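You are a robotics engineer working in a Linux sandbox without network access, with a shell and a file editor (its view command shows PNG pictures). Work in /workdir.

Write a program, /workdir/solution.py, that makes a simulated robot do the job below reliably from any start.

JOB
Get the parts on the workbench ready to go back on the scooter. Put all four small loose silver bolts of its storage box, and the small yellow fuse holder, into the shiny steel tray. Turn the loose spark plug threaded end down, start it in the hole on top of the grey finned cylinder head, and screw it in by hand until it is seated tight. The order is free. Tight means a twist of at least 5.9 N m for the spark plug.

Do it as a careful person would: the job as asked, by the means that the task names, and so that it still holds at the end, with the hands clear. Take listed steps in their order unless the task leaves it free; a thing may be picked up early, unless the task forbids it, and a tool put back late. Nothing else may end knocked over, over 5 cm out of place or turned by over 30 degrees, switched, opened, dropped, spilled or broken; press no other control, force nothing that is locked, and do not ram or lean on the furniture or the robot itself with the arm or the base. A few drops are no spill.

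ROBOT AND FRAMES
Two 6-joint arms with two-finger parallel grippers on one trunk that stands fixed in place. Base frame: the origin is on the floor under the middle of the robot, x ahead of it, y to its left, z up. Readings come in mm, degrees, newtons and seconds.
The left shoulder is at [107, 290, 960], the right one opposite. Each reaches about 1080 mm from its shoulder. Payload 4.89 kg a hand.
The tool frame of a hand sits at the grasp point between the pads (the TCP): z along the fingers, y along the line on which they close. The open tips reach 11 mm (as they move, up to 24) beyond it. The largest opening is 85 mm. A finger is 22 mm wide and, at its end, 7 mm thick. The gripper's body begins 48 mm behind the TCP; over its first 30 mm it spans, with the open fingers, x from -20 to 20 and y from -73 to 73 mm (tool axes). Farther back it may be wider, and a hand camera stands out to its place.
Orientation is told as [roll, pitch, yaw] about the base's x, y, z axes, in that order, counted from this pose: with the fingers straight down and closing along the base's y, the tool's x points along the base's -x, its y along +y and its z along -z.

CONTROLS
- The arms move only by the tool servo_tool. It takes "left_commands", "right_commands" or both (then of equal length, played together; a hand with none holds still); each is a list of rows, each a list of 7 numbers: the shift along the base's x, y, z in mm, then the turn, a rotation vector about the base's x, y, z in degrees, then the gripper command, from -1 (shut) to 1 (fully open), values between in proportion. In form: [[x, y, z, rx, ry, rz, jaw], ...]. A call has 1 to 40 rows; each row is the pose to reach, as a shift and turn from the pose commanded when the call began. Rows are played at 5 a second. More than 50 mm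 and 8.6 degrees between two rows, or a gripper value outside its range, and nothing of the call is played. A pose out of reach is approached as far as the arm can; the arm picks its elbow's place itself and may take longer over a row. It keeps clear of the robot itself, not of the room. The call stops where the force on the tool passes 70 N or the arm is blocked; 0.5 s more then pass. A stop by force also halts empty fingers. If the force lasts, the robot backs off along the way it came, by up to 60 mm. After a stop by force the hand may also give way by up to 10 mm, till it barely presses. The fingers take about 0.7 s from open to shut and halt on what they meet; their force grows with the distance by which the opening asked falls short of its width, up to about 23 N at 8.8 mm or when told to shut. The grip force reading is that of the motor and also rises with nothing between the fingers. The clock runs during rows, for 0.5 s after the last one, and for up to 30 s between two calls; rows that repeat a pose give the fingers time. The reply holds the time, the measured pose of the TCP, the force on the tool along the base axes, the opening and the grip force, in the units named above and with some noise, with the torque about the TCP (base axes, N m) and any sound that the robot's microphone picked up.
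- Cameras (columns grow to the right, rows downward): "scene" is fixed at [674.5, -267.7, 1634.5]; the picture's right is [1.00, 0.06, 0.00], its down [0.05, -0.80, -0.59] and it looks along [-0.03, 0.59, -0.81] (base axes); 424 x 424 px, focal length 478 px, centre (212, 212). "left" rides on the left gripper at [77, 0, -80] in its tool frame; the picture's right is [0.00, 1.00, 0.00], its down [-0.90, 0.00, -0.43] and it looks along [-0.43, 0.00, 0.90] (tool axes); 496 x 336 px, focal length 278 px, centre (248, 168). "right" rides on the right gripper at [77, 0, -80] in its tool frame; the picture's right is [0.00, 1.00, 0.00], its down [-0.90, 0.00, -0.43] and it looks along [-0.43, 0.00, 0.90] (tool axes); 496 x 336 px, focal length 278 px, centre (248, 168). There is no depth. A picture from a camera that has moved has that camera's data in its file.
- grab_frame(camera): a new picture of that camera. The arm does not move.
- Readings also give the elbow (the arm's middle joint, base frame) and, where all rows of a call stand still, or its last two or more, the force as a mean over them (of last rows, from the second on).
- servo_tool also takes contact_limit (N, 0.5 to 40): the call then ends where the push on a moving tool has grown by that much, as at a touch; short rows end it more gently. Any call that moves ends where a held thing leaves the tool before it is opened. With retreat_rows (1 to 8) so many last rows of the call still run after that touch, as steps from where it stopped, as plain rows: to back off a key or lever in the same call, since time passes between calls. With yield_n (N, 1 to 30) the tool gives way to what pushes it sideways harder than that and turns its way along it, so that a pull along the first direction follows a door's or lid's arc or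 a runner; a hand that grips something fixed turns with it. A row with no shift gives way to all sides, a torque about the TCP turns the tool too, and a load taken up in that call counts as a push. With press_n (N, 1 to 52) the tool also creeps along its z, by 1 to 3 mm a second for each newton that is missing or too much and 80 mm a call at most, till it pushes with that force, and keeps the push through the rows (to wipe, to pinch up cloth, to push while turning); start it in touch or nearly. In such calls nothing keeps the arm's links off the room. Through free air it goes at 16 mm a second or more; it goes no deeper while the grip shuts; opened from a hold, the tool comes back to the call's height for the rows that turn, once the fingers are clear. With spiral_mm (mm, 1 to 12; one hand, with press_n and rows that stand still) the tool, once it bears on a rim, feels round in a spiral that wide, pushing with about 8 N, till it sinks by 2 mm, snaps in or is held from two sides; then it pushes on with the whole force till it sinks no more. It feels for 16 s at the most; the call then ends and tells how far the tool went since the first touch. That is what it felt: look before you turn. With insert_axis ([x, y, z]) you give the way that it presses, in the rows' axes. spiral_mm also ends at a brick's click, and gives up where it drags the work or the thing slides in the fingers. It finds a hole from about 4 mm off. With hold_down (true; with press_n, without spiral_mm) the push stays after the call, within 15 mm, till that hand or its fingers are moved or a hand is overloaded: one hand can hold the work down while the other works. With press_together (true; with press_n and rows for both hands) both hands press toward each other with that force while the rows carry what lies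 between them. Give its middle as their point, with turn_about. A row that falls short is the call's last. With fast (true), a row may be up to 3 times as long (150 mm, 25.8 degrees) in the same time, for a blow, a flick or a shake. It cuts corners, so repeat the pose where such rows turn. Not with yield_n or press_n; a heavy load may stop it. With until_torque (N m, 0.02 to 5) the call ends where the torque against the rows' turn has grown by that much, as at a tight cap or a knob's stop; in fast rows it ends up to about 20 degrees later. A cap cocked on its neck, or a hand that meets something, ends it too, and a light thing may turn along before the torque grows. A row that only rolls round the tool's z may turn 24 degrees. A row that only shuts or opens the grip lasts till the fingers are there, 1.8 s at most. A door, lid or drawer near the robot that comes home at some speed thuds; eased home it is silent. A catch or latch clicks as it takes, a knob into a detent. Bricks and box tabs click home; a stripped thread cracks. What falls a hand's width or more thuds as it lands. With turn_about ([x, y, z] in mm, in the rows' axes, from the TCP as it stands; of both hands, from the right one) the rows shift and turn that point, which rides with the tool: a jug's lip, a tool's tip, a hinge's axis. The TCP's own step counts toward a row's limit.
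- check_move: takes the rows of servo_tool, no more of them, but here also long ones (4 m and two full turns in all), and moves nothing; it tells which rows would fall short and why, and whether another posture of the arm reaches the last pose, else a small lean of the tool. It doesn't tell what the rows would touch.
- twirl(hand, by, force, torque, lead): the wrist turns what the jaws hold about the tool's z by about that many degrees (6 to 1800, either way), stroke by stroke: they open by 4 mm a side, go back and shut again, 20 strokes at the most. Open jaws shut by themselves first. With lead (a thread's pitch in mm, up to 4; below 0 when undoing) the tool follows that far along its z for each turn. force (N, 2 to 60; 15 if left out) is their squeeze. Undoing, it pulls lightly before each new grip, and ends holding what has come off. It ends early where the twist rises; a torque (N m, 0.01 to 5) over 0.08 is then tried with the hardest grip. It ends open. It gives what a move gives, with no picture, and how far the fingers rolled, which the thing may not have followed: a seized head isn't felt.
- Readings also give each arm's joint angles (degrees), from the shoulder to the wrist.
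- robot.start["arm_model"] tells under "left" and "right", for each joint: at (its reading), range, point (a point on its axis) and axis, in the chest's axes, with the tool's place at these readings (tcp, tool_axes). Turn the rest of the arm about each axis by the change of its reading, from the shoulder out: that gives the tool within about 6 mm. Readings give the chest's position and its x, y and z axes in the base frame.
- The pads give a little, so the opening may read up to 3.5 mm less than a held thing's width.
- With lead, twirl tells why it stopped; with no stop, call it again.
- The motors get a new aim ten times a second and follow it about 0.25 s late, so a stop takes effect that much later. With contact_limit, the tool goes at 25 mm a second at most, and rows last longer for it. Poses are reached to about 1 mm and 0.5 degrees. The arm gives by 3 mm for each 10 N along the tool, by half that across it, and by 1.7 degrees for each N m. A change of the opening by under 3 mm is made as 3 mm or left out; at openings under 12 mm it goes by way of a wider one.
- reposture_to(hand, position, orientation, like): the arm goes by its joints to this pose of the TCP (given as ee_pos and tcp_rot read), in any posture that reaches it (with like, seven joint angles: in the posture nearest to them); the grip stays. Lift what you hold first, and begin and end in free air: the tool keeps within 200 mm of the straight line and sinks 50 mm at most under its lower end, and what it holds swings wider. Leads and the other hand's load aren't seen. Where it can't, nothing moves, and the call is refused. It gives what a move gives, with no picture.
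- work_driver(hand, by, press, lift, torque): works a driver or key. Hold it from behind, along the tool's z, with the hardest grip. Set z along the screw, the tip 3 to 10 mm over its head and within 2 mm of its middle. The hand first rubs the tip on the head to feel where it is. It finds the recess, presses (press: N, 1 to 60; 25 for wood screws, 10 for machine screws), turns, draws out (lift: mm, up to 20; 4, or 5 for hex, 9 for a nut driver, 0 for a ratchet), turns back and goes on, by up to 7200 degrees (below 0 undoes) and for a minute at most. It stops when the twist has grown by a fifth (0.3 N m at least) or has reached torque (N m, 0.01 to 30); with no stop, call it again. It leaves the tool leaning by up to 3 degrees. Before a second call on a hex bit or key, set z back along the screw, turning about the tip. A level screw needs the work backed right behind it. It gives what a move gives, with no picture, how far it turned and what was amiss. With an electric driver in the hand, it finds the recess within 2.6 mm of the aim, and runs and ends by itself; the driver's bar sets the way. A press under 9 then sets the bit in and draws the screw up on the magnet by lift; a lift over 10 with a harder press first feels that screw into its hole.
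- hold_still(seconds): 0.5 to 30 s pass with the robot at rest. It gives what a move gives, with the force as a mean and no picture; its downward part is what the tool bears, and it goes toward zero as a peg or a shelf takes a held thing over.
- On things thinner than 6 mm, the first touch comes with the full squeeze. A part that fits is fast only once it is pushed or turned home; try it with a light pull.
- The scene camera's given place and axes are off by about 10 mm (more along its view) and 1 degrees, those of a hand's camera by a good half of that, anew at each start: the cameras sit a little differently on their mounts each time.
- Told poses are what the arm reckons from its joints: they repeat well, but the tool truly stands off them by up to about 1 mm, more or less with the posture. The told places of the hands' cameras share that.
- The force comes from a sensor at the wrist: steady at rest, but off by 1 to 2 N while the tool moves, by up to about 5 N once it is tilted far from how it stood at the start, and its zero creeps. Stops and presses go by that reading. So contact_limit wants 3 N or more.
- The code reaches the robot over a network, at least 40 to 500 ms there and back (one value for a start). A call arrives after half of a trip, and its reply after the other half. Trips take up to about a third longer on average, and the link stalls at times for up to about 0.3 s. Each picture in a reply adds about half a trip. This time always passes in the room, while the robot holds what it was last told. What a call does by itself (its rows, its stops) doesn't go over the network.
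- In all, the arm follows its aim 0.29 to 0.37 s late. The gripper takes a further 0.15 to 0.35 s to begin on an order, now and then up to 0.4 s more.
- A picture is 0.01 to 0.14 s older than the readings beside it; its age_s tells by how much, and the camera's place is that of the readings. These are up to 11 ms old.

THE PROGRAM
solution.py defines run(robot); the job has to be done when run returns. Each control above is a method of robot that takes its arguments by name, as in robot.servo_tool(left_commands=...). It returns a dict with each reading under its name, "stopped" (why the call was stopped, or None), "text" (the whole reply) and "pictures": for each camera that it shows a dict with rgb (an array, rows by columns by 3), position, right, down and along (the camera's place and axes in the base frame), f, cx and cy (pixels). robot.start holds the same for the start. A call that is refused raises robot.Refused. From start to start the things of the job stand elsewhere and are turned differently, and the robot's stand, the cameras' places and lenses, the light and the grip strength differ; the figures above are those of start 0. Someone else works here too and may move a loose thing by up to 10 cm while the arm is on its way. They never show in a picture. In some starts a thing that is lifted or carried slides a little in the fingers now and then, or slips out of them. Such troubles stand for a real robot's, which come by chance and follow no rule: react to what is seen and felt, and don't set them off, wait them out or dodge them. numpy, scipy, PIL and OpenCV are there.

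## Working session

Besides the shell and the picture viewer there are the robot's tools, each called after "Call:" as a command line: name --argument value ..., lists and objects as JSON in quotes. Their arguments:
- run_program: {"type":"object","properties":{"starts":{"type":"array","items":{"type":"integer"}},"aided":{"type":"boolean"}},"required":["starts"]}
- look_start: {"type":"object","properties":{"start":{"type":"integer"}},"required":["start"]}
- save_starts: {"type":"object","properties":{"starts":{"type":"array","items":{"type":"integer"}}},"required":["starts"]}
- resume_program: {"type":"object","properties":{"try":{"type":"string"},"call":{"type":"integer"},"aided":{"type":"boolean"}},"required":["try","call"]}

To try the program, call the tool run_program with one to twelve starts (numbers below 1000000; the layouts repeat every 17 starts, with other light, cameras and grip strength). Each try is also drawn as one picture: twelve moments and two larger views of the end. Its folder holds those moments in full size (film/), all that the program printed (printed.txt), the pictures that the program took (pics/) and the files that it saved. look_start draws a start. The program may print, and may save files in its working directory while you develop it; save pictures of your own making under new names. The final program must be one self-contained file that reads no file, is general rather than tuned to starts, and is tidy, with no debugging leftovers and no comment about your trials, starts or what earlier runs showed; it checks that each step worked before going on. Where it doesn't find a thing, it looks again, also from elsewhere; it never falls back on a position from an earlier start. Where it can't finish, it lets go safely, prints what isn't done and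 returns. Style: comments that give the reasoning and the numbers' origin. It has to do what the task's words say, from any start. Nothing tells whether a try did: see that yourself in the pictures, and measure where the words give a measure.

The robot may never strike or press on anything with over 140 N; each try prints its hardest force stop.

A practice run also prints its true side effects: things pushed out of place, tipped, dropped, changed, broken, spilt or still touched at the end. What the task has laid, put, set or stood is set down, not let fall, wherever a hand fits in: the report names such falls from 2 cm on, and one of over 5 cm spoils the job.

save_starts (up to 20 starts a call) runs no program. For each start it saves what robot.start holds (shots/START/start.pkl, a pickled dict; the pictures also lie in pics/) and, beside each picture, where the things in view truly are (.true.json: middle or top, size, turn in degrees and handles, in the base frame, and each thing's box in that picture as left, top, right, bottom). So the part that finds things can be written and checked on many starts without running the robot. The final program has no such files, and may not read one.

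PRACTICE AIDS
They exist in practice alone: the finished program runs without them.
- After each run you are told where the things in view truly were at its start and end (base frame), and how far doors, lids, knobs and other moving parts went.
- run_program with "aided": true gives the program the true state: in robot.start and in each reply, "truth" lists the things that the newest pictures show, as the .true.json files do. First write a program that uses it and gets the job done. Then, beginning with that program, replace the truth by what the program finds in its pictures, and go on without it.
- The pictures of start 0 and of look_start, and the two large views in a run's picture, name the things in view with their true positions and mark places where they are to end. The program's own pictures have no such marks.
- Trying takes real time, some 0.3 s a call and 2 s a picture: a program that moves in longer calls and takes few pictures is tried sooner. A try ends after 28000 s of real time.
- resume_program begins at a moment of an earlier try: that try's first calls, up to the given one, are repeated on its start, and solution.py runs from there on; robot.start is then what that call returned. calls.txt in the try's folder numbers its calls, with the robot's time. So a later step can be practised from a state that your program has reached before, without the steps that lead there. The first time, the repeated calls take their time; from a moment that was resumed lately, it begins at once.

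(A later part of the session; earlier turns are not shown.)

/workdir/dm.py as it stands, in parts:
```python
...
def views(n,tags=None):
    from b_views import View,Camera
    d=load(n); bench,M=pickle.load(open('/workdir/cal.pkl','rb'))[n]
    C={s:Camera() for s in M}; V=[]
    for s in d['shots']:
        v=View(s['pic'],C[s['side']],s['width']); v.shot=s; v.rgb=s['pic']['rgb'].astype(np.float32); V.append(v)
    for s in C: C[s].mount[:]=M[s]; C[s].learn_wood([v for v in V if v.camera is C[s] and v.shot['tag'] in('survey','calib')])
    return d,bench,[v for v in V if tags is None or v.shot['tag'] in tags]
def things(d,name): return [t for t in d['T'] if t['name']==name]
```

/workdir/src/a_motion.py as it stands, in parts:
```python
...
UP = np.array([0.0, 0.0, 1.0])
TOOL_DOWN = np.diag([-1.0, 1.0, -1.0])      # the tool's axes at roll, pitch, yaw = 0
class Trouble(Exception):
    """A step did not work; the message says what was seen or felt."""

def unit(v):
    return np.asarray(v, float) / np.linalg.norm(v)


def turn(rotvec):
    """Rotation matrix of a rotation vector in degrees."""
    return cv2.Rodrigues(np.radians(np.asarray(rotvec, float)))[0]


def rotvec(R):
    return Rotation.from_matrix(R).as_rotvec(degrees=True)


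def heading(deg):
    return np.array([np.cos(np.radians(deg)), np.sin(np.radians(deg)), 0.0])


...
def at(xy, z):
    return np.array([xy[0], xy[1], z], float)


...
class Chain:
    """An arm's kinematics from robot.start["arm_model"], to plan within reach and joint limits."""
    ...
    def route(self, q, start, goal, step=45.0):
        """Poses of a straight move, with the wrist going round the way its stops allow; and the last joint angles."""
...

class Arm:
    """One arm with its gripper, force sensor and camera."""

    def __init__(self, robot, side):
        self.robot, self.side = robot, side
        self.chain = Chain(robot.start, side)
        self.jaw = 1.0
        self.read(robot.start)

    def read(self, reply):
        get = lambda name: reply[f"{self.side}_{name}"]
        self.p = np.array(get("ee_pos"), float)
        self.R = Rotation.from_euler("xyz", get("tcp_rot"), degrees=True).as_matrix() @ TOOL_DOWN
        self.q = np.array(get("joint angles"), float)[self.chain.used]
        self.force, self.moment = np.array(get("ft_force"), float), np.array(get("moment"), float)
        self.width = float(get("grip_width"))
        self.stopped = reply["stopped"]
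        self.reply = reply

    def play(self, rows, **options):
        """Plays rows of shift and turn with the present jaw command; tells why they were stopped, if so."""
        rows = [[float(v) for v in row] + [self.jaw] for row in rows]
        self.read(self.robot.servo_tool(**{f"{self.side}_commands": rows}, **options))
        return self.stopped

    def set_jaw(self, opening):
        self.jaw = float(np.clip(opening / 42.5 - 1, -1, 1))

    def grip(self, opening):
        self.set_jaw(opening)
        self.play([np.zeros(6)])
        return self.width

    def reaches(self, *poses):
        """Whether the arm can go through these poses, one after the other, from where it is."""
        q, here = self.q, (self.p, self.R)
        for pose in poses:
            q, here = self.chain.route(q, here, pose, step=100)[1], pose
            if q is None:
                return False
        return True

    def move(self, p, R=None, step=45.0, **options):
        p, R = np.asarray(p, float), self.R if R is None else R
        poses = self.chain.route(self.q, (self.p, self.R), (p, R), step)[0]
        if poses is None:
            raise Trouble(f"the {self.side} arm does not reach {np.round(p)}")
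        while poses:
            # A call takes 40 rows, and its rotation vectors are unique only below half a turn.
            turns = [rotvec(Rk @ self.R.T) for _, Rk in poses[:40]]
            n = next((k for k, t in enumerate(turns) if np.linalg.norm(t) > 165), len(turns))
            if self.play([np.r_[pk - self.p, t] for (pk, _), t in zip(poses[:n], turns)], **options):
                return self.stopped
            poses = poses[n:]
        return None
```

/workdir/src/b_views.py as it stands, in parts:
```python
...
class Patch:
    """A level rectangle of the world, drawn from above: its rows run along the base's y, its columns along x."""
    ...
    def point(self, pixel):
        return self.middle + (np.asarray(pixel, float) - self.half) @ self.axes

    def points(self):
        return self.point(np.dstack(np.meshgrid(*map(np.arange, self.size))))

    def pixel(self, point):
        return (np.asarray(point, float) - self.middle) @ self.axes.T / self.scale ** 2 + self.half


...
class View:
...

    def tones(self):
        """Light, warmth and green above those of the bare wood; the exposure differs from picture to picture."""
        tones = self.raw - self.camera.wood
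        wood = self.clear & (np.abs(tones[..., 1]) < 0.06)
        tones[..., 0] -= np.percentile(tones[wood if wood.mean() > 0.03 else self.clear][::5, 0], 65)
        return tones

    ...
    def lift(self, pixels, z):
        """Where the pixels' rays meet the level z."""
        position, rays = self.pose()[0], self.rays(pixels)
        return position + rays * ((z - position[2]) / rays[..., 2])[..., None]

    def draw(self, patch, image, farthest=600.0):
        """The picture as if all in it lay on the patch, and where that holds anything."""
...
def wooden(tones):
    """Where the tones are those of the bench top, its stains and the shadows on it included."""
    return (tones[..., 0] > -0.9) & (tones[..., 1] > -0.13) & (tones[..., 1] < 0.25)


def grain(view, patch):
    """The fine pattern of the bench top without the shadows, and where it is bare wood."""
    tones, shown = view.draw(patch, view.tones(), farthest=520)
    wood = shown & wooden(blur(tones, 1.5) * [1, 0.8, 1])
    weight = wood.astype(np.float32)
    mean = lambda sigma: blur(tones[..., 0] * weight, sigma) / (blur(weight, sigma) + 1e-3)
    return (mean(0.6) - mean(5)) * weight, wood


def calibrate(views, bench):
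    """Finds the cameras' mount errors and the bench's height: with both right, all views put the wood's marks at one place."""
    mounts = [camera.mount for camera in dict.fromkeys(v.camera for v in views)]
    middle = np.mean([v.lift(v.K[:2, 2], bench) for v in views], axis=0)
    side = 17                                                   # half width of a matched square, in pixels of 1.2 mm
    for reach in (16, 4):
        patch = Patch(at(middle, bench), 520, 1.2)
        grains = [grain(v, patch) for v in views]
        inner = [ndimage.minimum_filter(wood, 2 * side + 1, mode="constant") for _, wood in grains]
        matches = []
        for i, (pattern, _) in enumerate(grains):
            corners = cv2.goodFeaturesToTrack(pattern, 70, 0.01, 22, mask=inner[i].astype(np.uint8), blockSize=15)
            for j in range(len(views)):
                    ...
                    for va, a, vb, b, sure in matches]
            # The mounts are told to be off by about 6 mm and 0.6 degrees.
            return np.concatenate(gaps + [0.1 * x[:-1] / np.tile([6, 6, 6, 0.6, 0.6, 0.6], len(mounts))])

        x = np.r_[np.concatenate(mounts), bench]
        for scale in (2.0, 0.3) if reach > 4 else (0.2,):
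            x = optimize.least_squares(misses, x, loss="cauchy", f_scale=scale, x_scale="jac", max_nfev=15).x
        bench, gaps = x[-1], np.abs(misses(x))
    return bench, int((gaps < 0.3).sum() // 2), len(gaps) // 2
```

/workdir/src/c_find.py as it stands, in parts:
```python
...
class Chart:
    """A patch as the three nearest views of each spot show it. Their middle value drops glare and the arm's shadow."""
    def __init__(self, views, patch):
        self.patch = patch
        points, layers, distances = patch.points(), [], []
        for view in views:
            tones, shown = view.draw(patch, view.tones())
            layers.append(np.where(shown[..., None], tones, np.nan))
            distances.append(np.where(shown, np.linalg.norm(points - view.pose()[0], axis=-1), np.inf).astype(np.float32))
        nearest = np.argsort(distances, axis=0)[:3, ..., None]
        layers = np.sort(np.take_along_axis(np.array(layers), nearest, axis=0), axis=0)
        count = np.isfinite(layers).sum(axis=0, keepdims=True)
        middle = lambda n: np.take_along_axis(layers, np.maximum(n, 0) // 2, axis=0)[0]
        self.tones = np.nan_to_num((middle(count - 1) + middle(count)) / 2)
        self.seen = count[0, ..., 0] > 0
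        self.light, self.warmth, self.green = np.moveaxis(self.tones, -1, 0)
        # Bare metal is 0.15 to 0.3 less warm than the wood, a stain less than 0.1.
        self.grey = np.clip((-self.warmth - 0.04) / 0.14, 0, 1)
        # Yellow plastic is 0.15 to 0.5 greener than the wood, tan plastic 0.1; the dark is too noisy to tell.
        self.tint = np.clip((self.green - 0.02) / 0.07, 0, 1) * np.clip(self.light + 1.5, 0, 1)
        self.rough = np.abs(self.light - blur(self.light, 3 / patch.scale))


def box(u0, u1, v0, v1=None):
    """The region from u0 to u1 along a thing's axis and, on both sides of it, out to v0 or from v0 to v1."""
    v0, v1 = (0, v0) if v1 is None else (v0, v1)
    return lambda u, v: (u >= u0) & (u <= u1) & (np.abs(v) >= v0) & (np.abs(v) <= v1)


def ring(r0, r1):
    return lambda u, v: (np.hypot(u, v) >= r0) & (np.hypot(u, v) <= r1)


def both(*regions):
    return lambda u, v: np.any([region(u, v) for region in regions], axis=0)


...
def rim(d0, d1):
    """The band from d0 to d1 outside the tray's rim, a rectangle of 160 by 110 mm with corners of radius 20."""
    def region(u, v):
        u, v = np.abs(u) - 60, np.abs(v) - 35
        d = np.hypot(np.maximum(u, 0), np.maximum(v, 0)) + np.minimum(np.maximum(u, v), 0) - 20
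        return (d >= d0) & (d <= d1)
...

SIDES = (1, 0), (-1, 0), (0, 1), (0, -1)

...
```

```bash
cd /workdir; cat runs/014_start1/solution.py; cut -c1-200 runs/014_start1/printed.txt | head -40; echo ------; cat runs/013_start1/solution.py | tail -40; cut -c1-200 runs/013_start1/printed.txt | tail -32
```

```text
import sys; sys.path.insert(0,'/workdir')
from dev import *
def tp(robot,cam='left'):
    r=robot.grab_frame(camera=cam)
    for n in ('spark plug','plug spanner'):
        t=truth(r,n);print('   ',n[:6],[(a['centre'],a['yaw'],a['tilt'],a['foot_top_z']) for a in t],end='')
    print()
    return t[0] if t else None
def sh(L,tag=''): print(tag,L.p,L.rep['left_tcp_rot'],'F',L.F,'M',L.M,L.w,(L.rep['stopped'] or '')[:160],[l for l in L.rep['text'].split('\n') if not l.startswith(('left','right','chest','clock','stopped'))])
def run(robot):
    L=Arm(robot,'left',1)
    L.take(robot.hold_still(seconds=3));sh(L)
    for k in range(7):
        L.rows([[0,0,0,0,0,-1.5,1],[0,0,0,0,0,-3,1],[0,0,0,0,0,-3,1],[0,0,0,0,0,-3,1]]);sh(L);tp(robot)
        if abs(L.M[2])>11 or L.rep['stopped']: break
    L.rows([[0,0,0,0,0,3*i,1] for i in range(1,13)]);sh(L);t=tp(robot)
    L.go(L.p+[0,0,70])
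    a=np.radians(59); az=np.radians(t['yaw']-90)
    z=np.array([np.cos(az)*np.sin(a),np.sin(az)*np.sin(a),-np.cos(a)])
    Ri=frame(z,[0,0,-1]); p=np.array([750,70,988])-z*22
    L.go(p-z*70+[0,0,70],Ri,jaw(40));L.go(p-z*70);L.go(p,step=10,contact_limit=5);sh(L);L.grip(-1);sh(L)
    L.go(L.p+[0,0,60],step=3,contact_limit=12);sh(L);tp(robot)
 [ 750.    70.1 1058.8] [-0.2, 0.4, -8.4] F [-0.6 -3.1 -0.1] M [0.02 0.1  6.8 ] 85.5  []
 [ 750.    70.2 1058.8] [-0.3, 0.1, -11.2] F [-0.8 -4.5 -0.2] M [-0.04  0.14  8.63] 85.5  []
    spark  []    plug s [([750.0, 70.0, 975.0], 59.0, 0, [898.0, 1053.0])]
 [ 750.    70.2 1058.9] [-0.3, 0.1, -14.0] F [-1.6 -5.6 -0.2] M [ 0.11  0.03 10.2 ] 85.5  []
    spark  []    plug s [([750.0, 70.0, 975.0], 57.0, 0, [898.0, 1053.0])]
 [ 750.2   70.4 1058.9] [-0.2, 0.1, -16.3] F [ -3.4 -10.9   0. ] M [ 0.15  0.07 19.56] 85.5  []
    spark  []    plug s [([750.0, 70.0, 975.0], 55.0, 0, [898.0, 1053.0])]
 [ 750.    70.2 1059. ] [-0.1, 0.1, 9.9] F [ 1.3  0.2 -0.1] M [-0.03  0.18  0.  ] 85.3  []
    spark  []    plug s [([750.0, 70.0, 975.0], 57.0, 0, [898.0, 1053.0])]
 [734.2  80.  998.6] [0.2, -58.6, -33.2] F [ 5.1  3.6 -0.7] M [-0.3   0.23 -0.66] 40.3  []
 [734.2  80.  998.5] [0.3, -58.6, -33.2] F [ 4.8  3.6 -0.5] M [-0.31  0.24 -0.63] 12.0  []
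 [ 734.4   80.  1058.3] [0.3, -58.7, -33.3] F [ 5.2  3.7 -3.6] M [-0.28  0.26 -0.69] 12.0  []
    spark  [([750.0, 70.0, 912.0], 1.0, 0, [879.0, 945.0])]    plug s [([750.0, 71.0, 1032.0], 60.0, 0, [955.0, 1110.0])]
------
    L=Arm(robot,'left',-1)
    L.grip(jaw(35))
    L.go(L.p+[0,0,100])
    a=np.radians(35)
    Rg=frame([0,np.sin(a),-np.cos(a)],[0,1,0])
    tip=np.array([840,345,807.5]); p=tip-Rg[:,2]*24
    L.go(p+[0,0,190],Rg)
    L.go(p+[0,0,20],Rg);
    L.go(p,Rg,step=10,contact_limit=5);sh(L,'down')
    L.grip(-1);sh(L,'grip')
    ax=np.array([0,np.cos(np.radians(4)),np.sin(np.radians(4))])
    mouth=L.R.T@(np.array([840,357,811])+77.5*ax-L.p); axl=L.R.T@ax
    L.go(L.p+[0,0,30]);sh(L,'lift')
    L.go(L.p+[0,0,120]);sh(L)
    L.go([700,300,1000])
    Ri=rot([1,0,0],-94)@Rg
    L.go([700,300,1080],Ri);sh(L)
    Ri=rot([0,0,1],77)@Ri
    L.go([650,200,1080],Ri);sh(L)
    L.go(np.array([750,70,960])-Ri@mouth,Ri);
    L.go(np.array([750,70,950])-Ri@mouth,Ri);sh(L);t=tp(robot)
    if L.w<10: return
    L.go(L.p+[750-t['centre'][0],70-t['centre'][1],0],Ri)
    L.go(L.p+[0,0,-56],step=3,contact_limit=6);sh(L,'down');t=tp(robot)
    if t['foot_top_z'][0]>902:
        for d in (4,-8,4):
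            L.rows([[0,0,0,0,0,d*i/4,-1] for i in range(1,5)],turn_about=[float(v) for v in np.array([750,70,L.p[2]])-L.p],press_n=5,insert_axis=[0,0,-1]);sh(L,'wiggle');t=tp(robot)
            if t['foot_top_z'][0]<902: break
    L.grip(jaw(40));sh(L,'open');t=tp(robot)
    L.go(L.p-L.R[:,2]*70);
    L.go(L.p+[0,0,70],jaw=1);
    yaw=t['yaw']-90+35
    L.go([750,70,1120],Rof([0,0,yaw]));sh(L);t=tp(robot)
    z=t['foot_top_z'][1]-5
    L.go([750,70,z+1],step=10,contact_limit=5);sh(L);t=tp(robot);tp(robot,'scene')
    for k in range(30):
        L.rows([[0,0,0,0,0,-1.5,1],[0,0,0,0,0,-3,1],[0,0,0,0,0,-3,1],[0,0,0,0,0,-3,1]]);sh(L)
        if k%3==0: tp(robot)
        if abs(L.M[2])>6.5 or L.rep['stopped']: break
    tp(robot);tp(robot,'scene')
 [ 650.   200.7 1079.8] [-1.2, -59.1, -12.1] F [ 6.6  4.7 -3.1] M [-0.35  0.45 -0.68] 12.0  []
 [ 732.9   74.4 1052. ] [0.1, -59.0, -13.1] F [ 6.   4.4 -2.9] M [-0.34  0.41 -0.61] 12.0  []
    spark  [([750.0, 70.0, 912.0], 17.0, 0, [879.0, 945.0])]    plug s [([750.0, 71.0, 1027.0], 77.0, 0, [949.0, 1105.0])]
down [ 732.8   73.4 1000.2] [0.1, -59.3, -13.1] F [6.7 4.2 0.2] M [-0.34  0.42 -0.61] 12.0 stopped in row 19 (left hand): the force on the tool changed []
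    spark  [([750.0, 70.0, 912.0], 17.0, 0, [879.0, 945.0])]    plug s [([750.0, 70.0, 975.0], 77.0, 0, [898.0, 1053.0])]
open [ 732.8   73.4 1000.2] [0.1, -59.3, -13.1] F [6.6 4.1 0.3] M [-0.31  0.44 -0.61] 40.0  []
    spark  [([750.0, 70.0, 912.0], 17.0, 0, [879.0, 945.0])]    plug s [([750.0, 70.0, 975.0], 77.0, 0, [898.0, 1053.0])]
 [ 750.4   69.8 1119.6] [0.0, 0.1, 21.6] F [0.5 0.1 0.1] M [-0.01  0.07  0.  ] 85.3  []
    spark  [([750.0, 70.0, 912.0], 17.0, 0, [879.0, 945.0])]    plug s [([750.0, 70.0, 975.0], 77.0, 0, [898.0, 1053.0])]
 [ 750.4   69.7 1049.5] [0.0, 0.1, 21.6] F [ 0.5 -0.1  0.2] M [0.02 0.07 0.01] 85.3  []
    spark  [([750.0, 70.0, 912.0], 17.0, 0, [879.0, 945.0])]    plug s [([750.0, 70.0, 975.0], 77.0, 0, [898.0, 1053.0])]
    spark  []    plug s [([750.0, 70.0, 975.0], 77.0, 0, [898.0, 1053.0])]
 [ 750.4   69.7 1049.5] [0.0, 0.1, 18.8] F [ 0.4 -0.1  0.3] M [0.02 0.06 0.  ] 85.3  []
    spark  []    plug s [([750.0, 70.0, 975.0], 77.0, 0, [898.0, 1053.0])]
 [ 750.4   69.7 1049.5] [0.0, 0.1, 15.9] F [0.4 0.1 0.3] M [0.   0.05 0.  ] 85.3  []
 [ 750.4   69.6 1049.5] [0.0, 0.1, 12.9] F [ 0.4 -0.2  0.2] M [0.04 0.05 0.  ] 85.3  []
 [ 750.4   69.6 1049.5] [0.0, 0.1, 9.8] F [ 0.5 -0.1  0.3] M [0.01 0.07 0.  ] 85.3  []
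    spark  []    plug s [([750.0, 70.0, 975.0], 77.0, 0, [898.0, 1053.0])]
 [ 750.3   69.6 1049.5] [0.0, 0.1, 6.8] F [ 0.2 -0.1  0.2] M [0.04 0.06 0.01] 85.3  []
 [ 750.2   69.6 1049.6] [0.0, 0.1, 3.9] F [ 0.4 -0.4  0.5] M [0.07 0.1  0.03] 85.3  []
 [ 750.1   69.6 1049.6] [0.0, 0.1, 2.5] F [-0.2 -0.2  0.1] M [0.04 0.1  0.92] 85.3  []
    spark  []    plug s [([750.0, 70.0, 975.0], 72.0, 0, [898.0, 1053.0])]
 [ 750.    69.7 1049.6] [0.0, 0.1, 0.9] F [ 0.2 -0.3  0. ] M [-0.01  0.1   1.7 ] 85.3  []
 [ 749.9   69.8 1049.6] [0.0, 0.1, -0.7] F [ 0.3 -1.2  0.2] M [0.05 0.11 2.52] 85.3  []
 [ 749.9   69.8 1049.6] [0.0, 0.1, -2.3] F [ 0.3 -1.3  0. ] M [0.   0.12 3.37] 85.3  []
    spark  []    plug s [([750.0, 70.0, 975.0], 68.0, 0, [898.0, 1053.0])]
 [ 749.9   69.8 1049.6] [0.0, 0.1, -3.8] F [-0.1 -1.7 -0.1] M [0.   0.08 4.28] 85.3  []
 [ 749.9   69.8 1049.6] [0.0, 0.2, -5.4] F [ 0.  -2.3  0.2] M [0.02 0.11 5.27] 85.3  []
 [ 750.    69.9 1049.6] [-0.1, 0.2, -8.3] F [-0.6 -3.6  0.1] M [0.06 0.09 7.1 ] 85.3  []
    spark  []    plug s [([750.0, 70.0, 975.0], 62.0, 0, [898.0, 1053.0])]
    spark  []    plug s [([750.0, 70.0, 975.0], 62.0, 0, [898.0, 1053.0])]
    spark  []    plug s [([750.0, 70.0, 975.0], 62.0, 0, [898.0, 1053.0])]
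```

```bash
cd /workdir; cat runs/020_start3/solution.py | tail -60; for r in 009 010 011; do echo == $r; grep -n "300\|24\b" runs/${r}_start1/solution.py | head -8; done
```

```text
import sys,time,pickle; sys.path.insert(0,'/workdir/src')
from a_motion import *
np.set_printoptions(precision=1,suppress=True,linewidth=160)
def tr(rep,name): 
    t=[t for t in rep['truth'] if t['name']==name]
    return t[0] if t else None
def run(robot):
    A={s:Arm(robot,s) for s in ('left','right')}
    park={'left':[350,480,1150],'right':[350,-480,1150]}
    for s in A: A[s].move(park[s],attitude(0))
    pl=tr(robot.grab_frame(camera='scene'),'spark plug')
    a=A['left' if pl['centre'][1]>-50 else 'right']
    home=np.array(pl['centre'])
    out=open('log.txt','w')
    for n in range(3):
        c=np.array(pl['centre'])
        ax=heading(pl['yaw']+90)
        Rg=attitude(bearing(ax)+180,ax*45)
        p=c-11*ax+UP*3-Rg[:,2]*20
        a.set_jaw(30)
        if not a.reaches((p+80*UP,Rg),(p,Rg)): print('no reach',file=out); return
        a.move(p+80*UP,Rg); a.move(p+10*UP,Rg); a.move(p,Rg,step=10,contact_limit=5)
        a.grip(0); print('grip',a.width,a.reply[a.side+'_grip_force'],a.reply['clock'],file=out)
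        if a.width<5: return
        last=None
        for k in range(7):
            s=a.move(p+(70 if k%2==0 else 170)*UP+[0,(-1)**k*50,0])
            t=tr(robot.grab_frame(camera=a.side),'spark plug')
            if t is None: t=tr(robot.grab_frame(camera='scene'),'spark plug')
            now=np.r_[a.R.T@(t['centre']-a.p),t['tilt'],a.width]
            if last is None or np.abs(now-last).max()>1.5 or s: print(k,a.reply['clock'],now,s,file=out); last=now
            if a.width<5 or s: break
        if a.width>5 and not s:
            a.move(p+10*UP); a.move(p,step=5,contact_limit=4); a.grip(30)
        a.move(at(a.p,950)); pl=tr(robot.grab_frame(camera='scene'),'spark plug'); print(pl,file=out)
        if pl is None: return
== 009
== 010
== 011
14:    tip=np.array([840,345,807.5]); p=tip-Rg[:,2]*24
23:    L.go([700,300,1000])
25:    L.go([700,300,1080],Ri);L.show();tp(robot)
```

```bash
cd /workdir; python3 - <<'E'
s=open('src/a_motion.py').read()
i=s.index('class Arm:')
s=s[:i]+'''class Arm:
    """One arm with its gripper and force sensor."""

    def __init__(self, robot, side):
        self.robot, self.side = robot, side
        self.chain = Chain(robot.start, side)
        self.opening = 85.0
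        self.load = None                # points of what the fingers carry, in tool axes
        self.read(robot.start)

    def read(self, reply):
        get = lambda name: reply[f"{self.side}_{name}"]
        self.p = np.array(get("ee_pos"), float)
        self.R = Rotation.from_euler("xyz", get("tcp_rot"), degrees=True).as_matrix() @ TOOL_DOWN
        self.q = np.array(get("joint angles"), float)[self.chain.used]
        self.force, self.moment = np.array(get("ft_force"), float), np.array(get("moment"), float)
        self.width = float(get("grip_width"))
        if self.load is not None and self.width < 3:
            self.load = None
            raise Lost(f"it slipped out of the {self.side} hand at {np.round(self.p)}")

    def rest(self, seconds=0.5):
        self.read(self.robot.hold_still(seconds=seconds))

    def play(self, rows, **options):
        """Plays rows of shift and turn with the opening last asked for; tells why they were stopped, if so."""
        rows = [[float(v) for v in row] + [self.opening / 42.5 - 1] for row in rows]
        reply = self.robot.servo_tool(**{f"{self.side}_commands": rows}, **options)
        self.read(reply)
        if reply["stopped"] and self.load is not None:
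            self.rest()                 # fingers that have lost their load need a moment to shut
        return reply["stopped"]

    def grip(self, opening):
        self.opening = float(opening)
        self.play([np.zeros(6)])
        return self.width

    def reaches(self, *poses):
        """Whether the arm can go through these poses, one after the other, from where it is."""
        q, here = self.q, (self.p, self.R)
        for pose in poses:
            q, here = self.chain.route(q, here, pose, step=100)[1], pose
            if q is None:
                return False
        return True

    def move(self, p, R, step=45.0, **options):
        """A straight move; tells why it was stopped, if so."""
        poses = self.chain.route(self.q, (self.p, self.R), (p, R), step)[0]
        if poses is None:
            raise Trouble(f"the {self.side} arm does not reach {np.round(p)}")
        while poses:
            # A call takes 40 rows, and its rotation vectors are unique only below half a turn.
            turns = [rotvec(Rk @ self.R.T) for _, Rk in poses[:40]]
            n = next((k for k, t in enumerate(turns) if np.linalg.norm(t) > 165), len(turns))
            stopped = self.play([np.r_[pk - self.p, t] for (pk, _), t in zip(poses[:n], turns)], **options)
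            if stopped:
                return stopped
            poses = poses[n:]
        return None

    def go(self, p, R, within=3.0):
        """A move through free air. Rows count from the commanded pose, so a second move takes out what the first has missed."""
        for _ in range(3):
            stopped = self.move(p, R)
            if stopped:
                raise Trouble(f"the {self.side} arm was stopped at {np.round(self.p)}: {stopped}")
            # A degree of the tool's turn moves the finger tips and what they hold by about a millimetre.
            miss = max(np.linalg.norm(p - self.p), np.linalg.norm(rotvec(R @ self.R.T)))
            if miss < within:
                return
        if miss > 3:
            raise Trouble(f"the {self.side} arm fell short of {np.round(p)}")

    def feel(self, p, R, step=2.0, limit=4):
        """Moves till the push has grown by limit newtons; tells whether it has. Rows of 2 mm overshoot a touch by about 6 N."""
        return self.move(p, R, step, contact_limit=limit) is not None
'''
s=s.replace('''def unit(v):''','''class Lost(Trouble):
    """What the fingers carried has slipped out."""


def unit(v):''')
open('src/a_motion.py','w').write(s)

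s=open('src/b_views.py').read()
s=s.replace('''    return bench, int((gaps < 0.3).sum() // 2), len(gaps) // 2
''','''    marks = np.vstack([va.lift(a, bench) for va, a, *_ in matches])
    return bench, marks[gaps[:2 * len(marks)].reshape(-1, 2).max(axis=1) < 0.3]
''')
s=s.replace('''with both right, all views put the wood's marks at one place."""''','''with both right, all views put the wood's marks at one place.

    Returns that height and the marks on which the views then agree.
    """''')
s=s.replace('''def grain(view, patch):
    """The fine pattern of the bench top without the shadows, and where it is bare wood."""
    tones, shown = view.draw(patch, view.tones(), farthest=520)''','''def grain(view, patch):
    """The fine pattern of the bench top without the shadows, and where it is bare wood."""
    tones, shown = view.draw(patch, view.tones, farthest=560)''')
s=s.replace('''    def tones(self):''','''    @cached_property
    def tones(self):''')
s=s.replace('from a_motion import *\n','from a_motion import *\nfrom functools import cached_property\n')
s=s.replace('''def calibrate(views, bench):''','''def rough_level(views, levels):
    """The level at which the wood's pattern in the views agrees best."""
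    def agreement(z):
        patch = Patch([650, 0, z], (400, 600), 3)
        patterns = np.array([grain(view, patch)[0] for view in views])
        return (patterns.sum(axis=0) ** 2).sum() / max((patterns ** 2).sum(), 1e-9)
    return max(levels, key=agreement)


def calibrate(views, bench):''')
open('src/b_views.py','w').write(s)
for f in ('src/c_find.py',):
    s=open(f).read().replace('.tones()','.tones'); open(f,'w').write(s)
E
cat > src/d_room.py <<'E'
from c_find import *


def block(x, y, z, step):
    """Points that fill a box, at most step apart."""
    spans = [np.linspace(low, high, int(np.ceil((high - low) / step)) + 1) for low, high in (x, y, z)]
    return np.stack(np.meshgrid(*spans), axis=-1).reshape(-1, 3)


def tip_length(opening):
    """How far the finger tips reach beyond the TCP: they swing forward on an arc as they shut."""
    return np.interp(opening, [0, 30, 60, 85], [24.5, 23.5, 19, 11])


def hand_points(opening):
    """Points on the gripper, its camera and the wrist, in tool axes."""
    tip, gap = tip_length(opening), opening / 2
    # Each slice of a finger: how far behind the tip, half its width, its outer side.
    slices = (0, 11, gap + 7), (10, 11, gap + 9), (22, 11, gap + 16), (36, 14, gap + 25), (55, 20, 50 + gap / 2), (85, 20, 73)
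    finger = np.vstack([block((-half, half), (gap, outer), (tip - back,) * 2, 8 + back / 4) for back, half, outer in slices])
    camera = block((52, 102), (-27, 27), (-105, -55), 26)
    wrist = [radius * heading(angle) + z * UP for z, radius in ((-90, 42), (-150, 45), (-210, 60), (-280, 75)) for angle in range(0, 360, 30)]
    return np.vstack([finger, finger * [1, -1, 1], camera, wrist])


# What the known things take up: regions in the axes of their shapes, each with its height. The first holds all the others.
BODIES = {"head": [(box(-90, 90, 97), 0), (box(-76, 76, 96), 24), (box(-90, 90, 36), 80), (box(-56, 56, 56), 100)],
          "tray": [(rim(-60, 8), 0), (rim(-12, -5), 12), (rim(-5, 0), 26)],
          "spanner": [(both(box(-86, 86, 19), box(-86, -59, 98)), 0), (both(box(-78, 78, 11), box(-78, -67, 90)), 24)],
          "plug": [(box(-39, 39, 15), 0), (box(-33, 33, 9), 18)],
          "fuse": [(box(-24, 52, 15), 0), (box(-18, 46, 9), 14)],
          "bolt": [(ring(0, 17), 0), (ring(0, 10), 22)]}


class Room:
    """How high things stand on the bench. A place is empty wherever a camera sees bare wood behind it."""

    LEVELS = np.array([1, 8, 16, 24, 32, 44, 58, 72, 86, 102, 125, 150, 190, 240])

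    def __init__(self, views, bench, marks):
        self.patch, self.bench = Patch([630, 0, bench], (480, 840), 3), bench
        self.xy = self.patch.points()[..., :2]
        self.top = self.outline(Chart(views, self.patch), marks)
        woods = [wooden(view.tones).astype(np.float32) for view in views]
        self.carved, standing = np.zeros(self.top.shape), self.top
        for level, above in zip(self.LEVELS, np.r_[self.LEVELS[1:], 240]):
            layer = Patch(at(self.patch.middle, bench + level), self.patch.half * self.patch.scale, self.patch.scale)
            drawn = [view.draw(layer, wood, farthest=700) for view, wood in zip(views, woods)]
            shown, bare = sum(ok * 1 for _, ok in drawn), sum(ok * (wood > 0.5) for wood, ok in drawn)
            # Metal may mirror the wood in one view, so a third of them, or three, have to agree.
            standing = standing & (bare < np.clip(shown / 3, 1, 3))
            if level == self.LEVELS[0]:
                standing = ndimage.binary_opening(standing & (shown > 0), np.ones((2, 2)))
            self.carved[standing] = above
        self.carved = ndimage.grey_closing(self.carved, 5)      # brown labels and the like carve narrow holes
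        self.things, self.ways = {}, None

    def outline(self, chart, marks):
        """The bench top: the hull of the well lit wood that has marks at its level. The floor may be as brown."""
        labels, _ = ndimage.label(ndimage.binary_opening(chart.seen & wooden(chart.tones) & (chart.light > -0.4), iterations=2))
        counts = np.bincount(labels[self.cells(marks)])
        wood = np.isin(labels, np.flatnonzero(counts > len(marks) / 20)) & (labels > 0)
        hull = cv2.convexHull(np.argwhere(wood)[:, ::-1].astype(np.int32))
        return ndimage.binary_erosion(cv2.fillConvexPoly(np.zeros(wood.shape, np.uint8), hull, 1), iterations=2)

    def cells(self, points):
        pixels = np.clip(np.round(self.patch.pixel(points)).astype(int), 0, np.subtract(self.patch.size, 1))
        return pixels[..., 1], pixels[..., 0]

    def on_top(self, points):
        """Whether points lie over the bench, with 15 mm to spare for a thing at its edge."""
        return ndimage.binary_dilation(self.top, iterations=5)[self.cells(points)]

    def put(self, kind, found, tag=None):
        """Enters a known thing; its true outline replaces the carved one, which is far too high for wide things."""
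        covers = [inside(found, region, self.xy) for region, _ in BODIES[kind]]
        self.carved[covers[0] & ((self.carved <= 44) | (kind in ("head", "tray")))] = 0
        self.things[kind, tag] = np.max([cover * height for cover, (_, height) in zip(covers, BODIES[kind])], axis=0)
        self.ways = None

    def take(self, kind, tag=None):
        self.things.pop((kind, tag), None)
        self.ways = None

    def height(self):
        return np.max([self.carved, *self.things.values()], axis=0)

    def clearance(self, points):
        """The least sideways room between the points and what stands higher than they are; below 0 inside a thing."""
        if self.ways is None:
            height, distance = self.height(), lambda free: cv2.distanceTransform(free.astype(np.uint8), cv2.DIST_L2, 5)
            self.ways = np.array([distance(height <= level) - distance(height > level) for level in self.LEVELS])
            self.ways = np.minimum((self.ways - 0.5) * self.patch.scale, 99)
        levels = np.maximum(np.searchsorted(self.LEVELS, points[..., 2] - self.bench, side="right") - 1, 0)
        return float(self.ways[(levels, *self.cells(points))].min())
E
python3 - <<'E'
s=open('/workdir/src/c_find.py').read()
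s=s.replace('''SIDES = (1, 0)''','''def inside(found, region, points):
    """Whether points lie in a region that is given in the axes of a found thing."""
    offsets, yaw = np.asarray(points)[..., :2] - found.point[:2], found.yaw or 0
    return region(offsets @ heading(yaw)[:2], offsets @ heading(yaw + 90)[:2])


SIDES = (1, 0)''')
open('/workdir/src/c_find.py','w').write(s)
E
cat > t_x.py <<'E'
from dm import *; from d_room import *
import time
for n in (0,6,13,24,27,16,12):
    d,bench,V=views(n,('survey','calib'))
    for v in V: v.camera.mount[:]=0
    t=time.time(); z=rough_level(V,range(650,930,10)); print(n,z,time.time()-t)
E
python3 t_x.py
```

```text
0 800 3.190678358078003
6 800 3.0925111770629883
13 800 3.118565797805786
24 800 3.100623607635498
27 810 3.1159281730651855
16 800 3.077422857284546
12 800 3.1083481311798096
```

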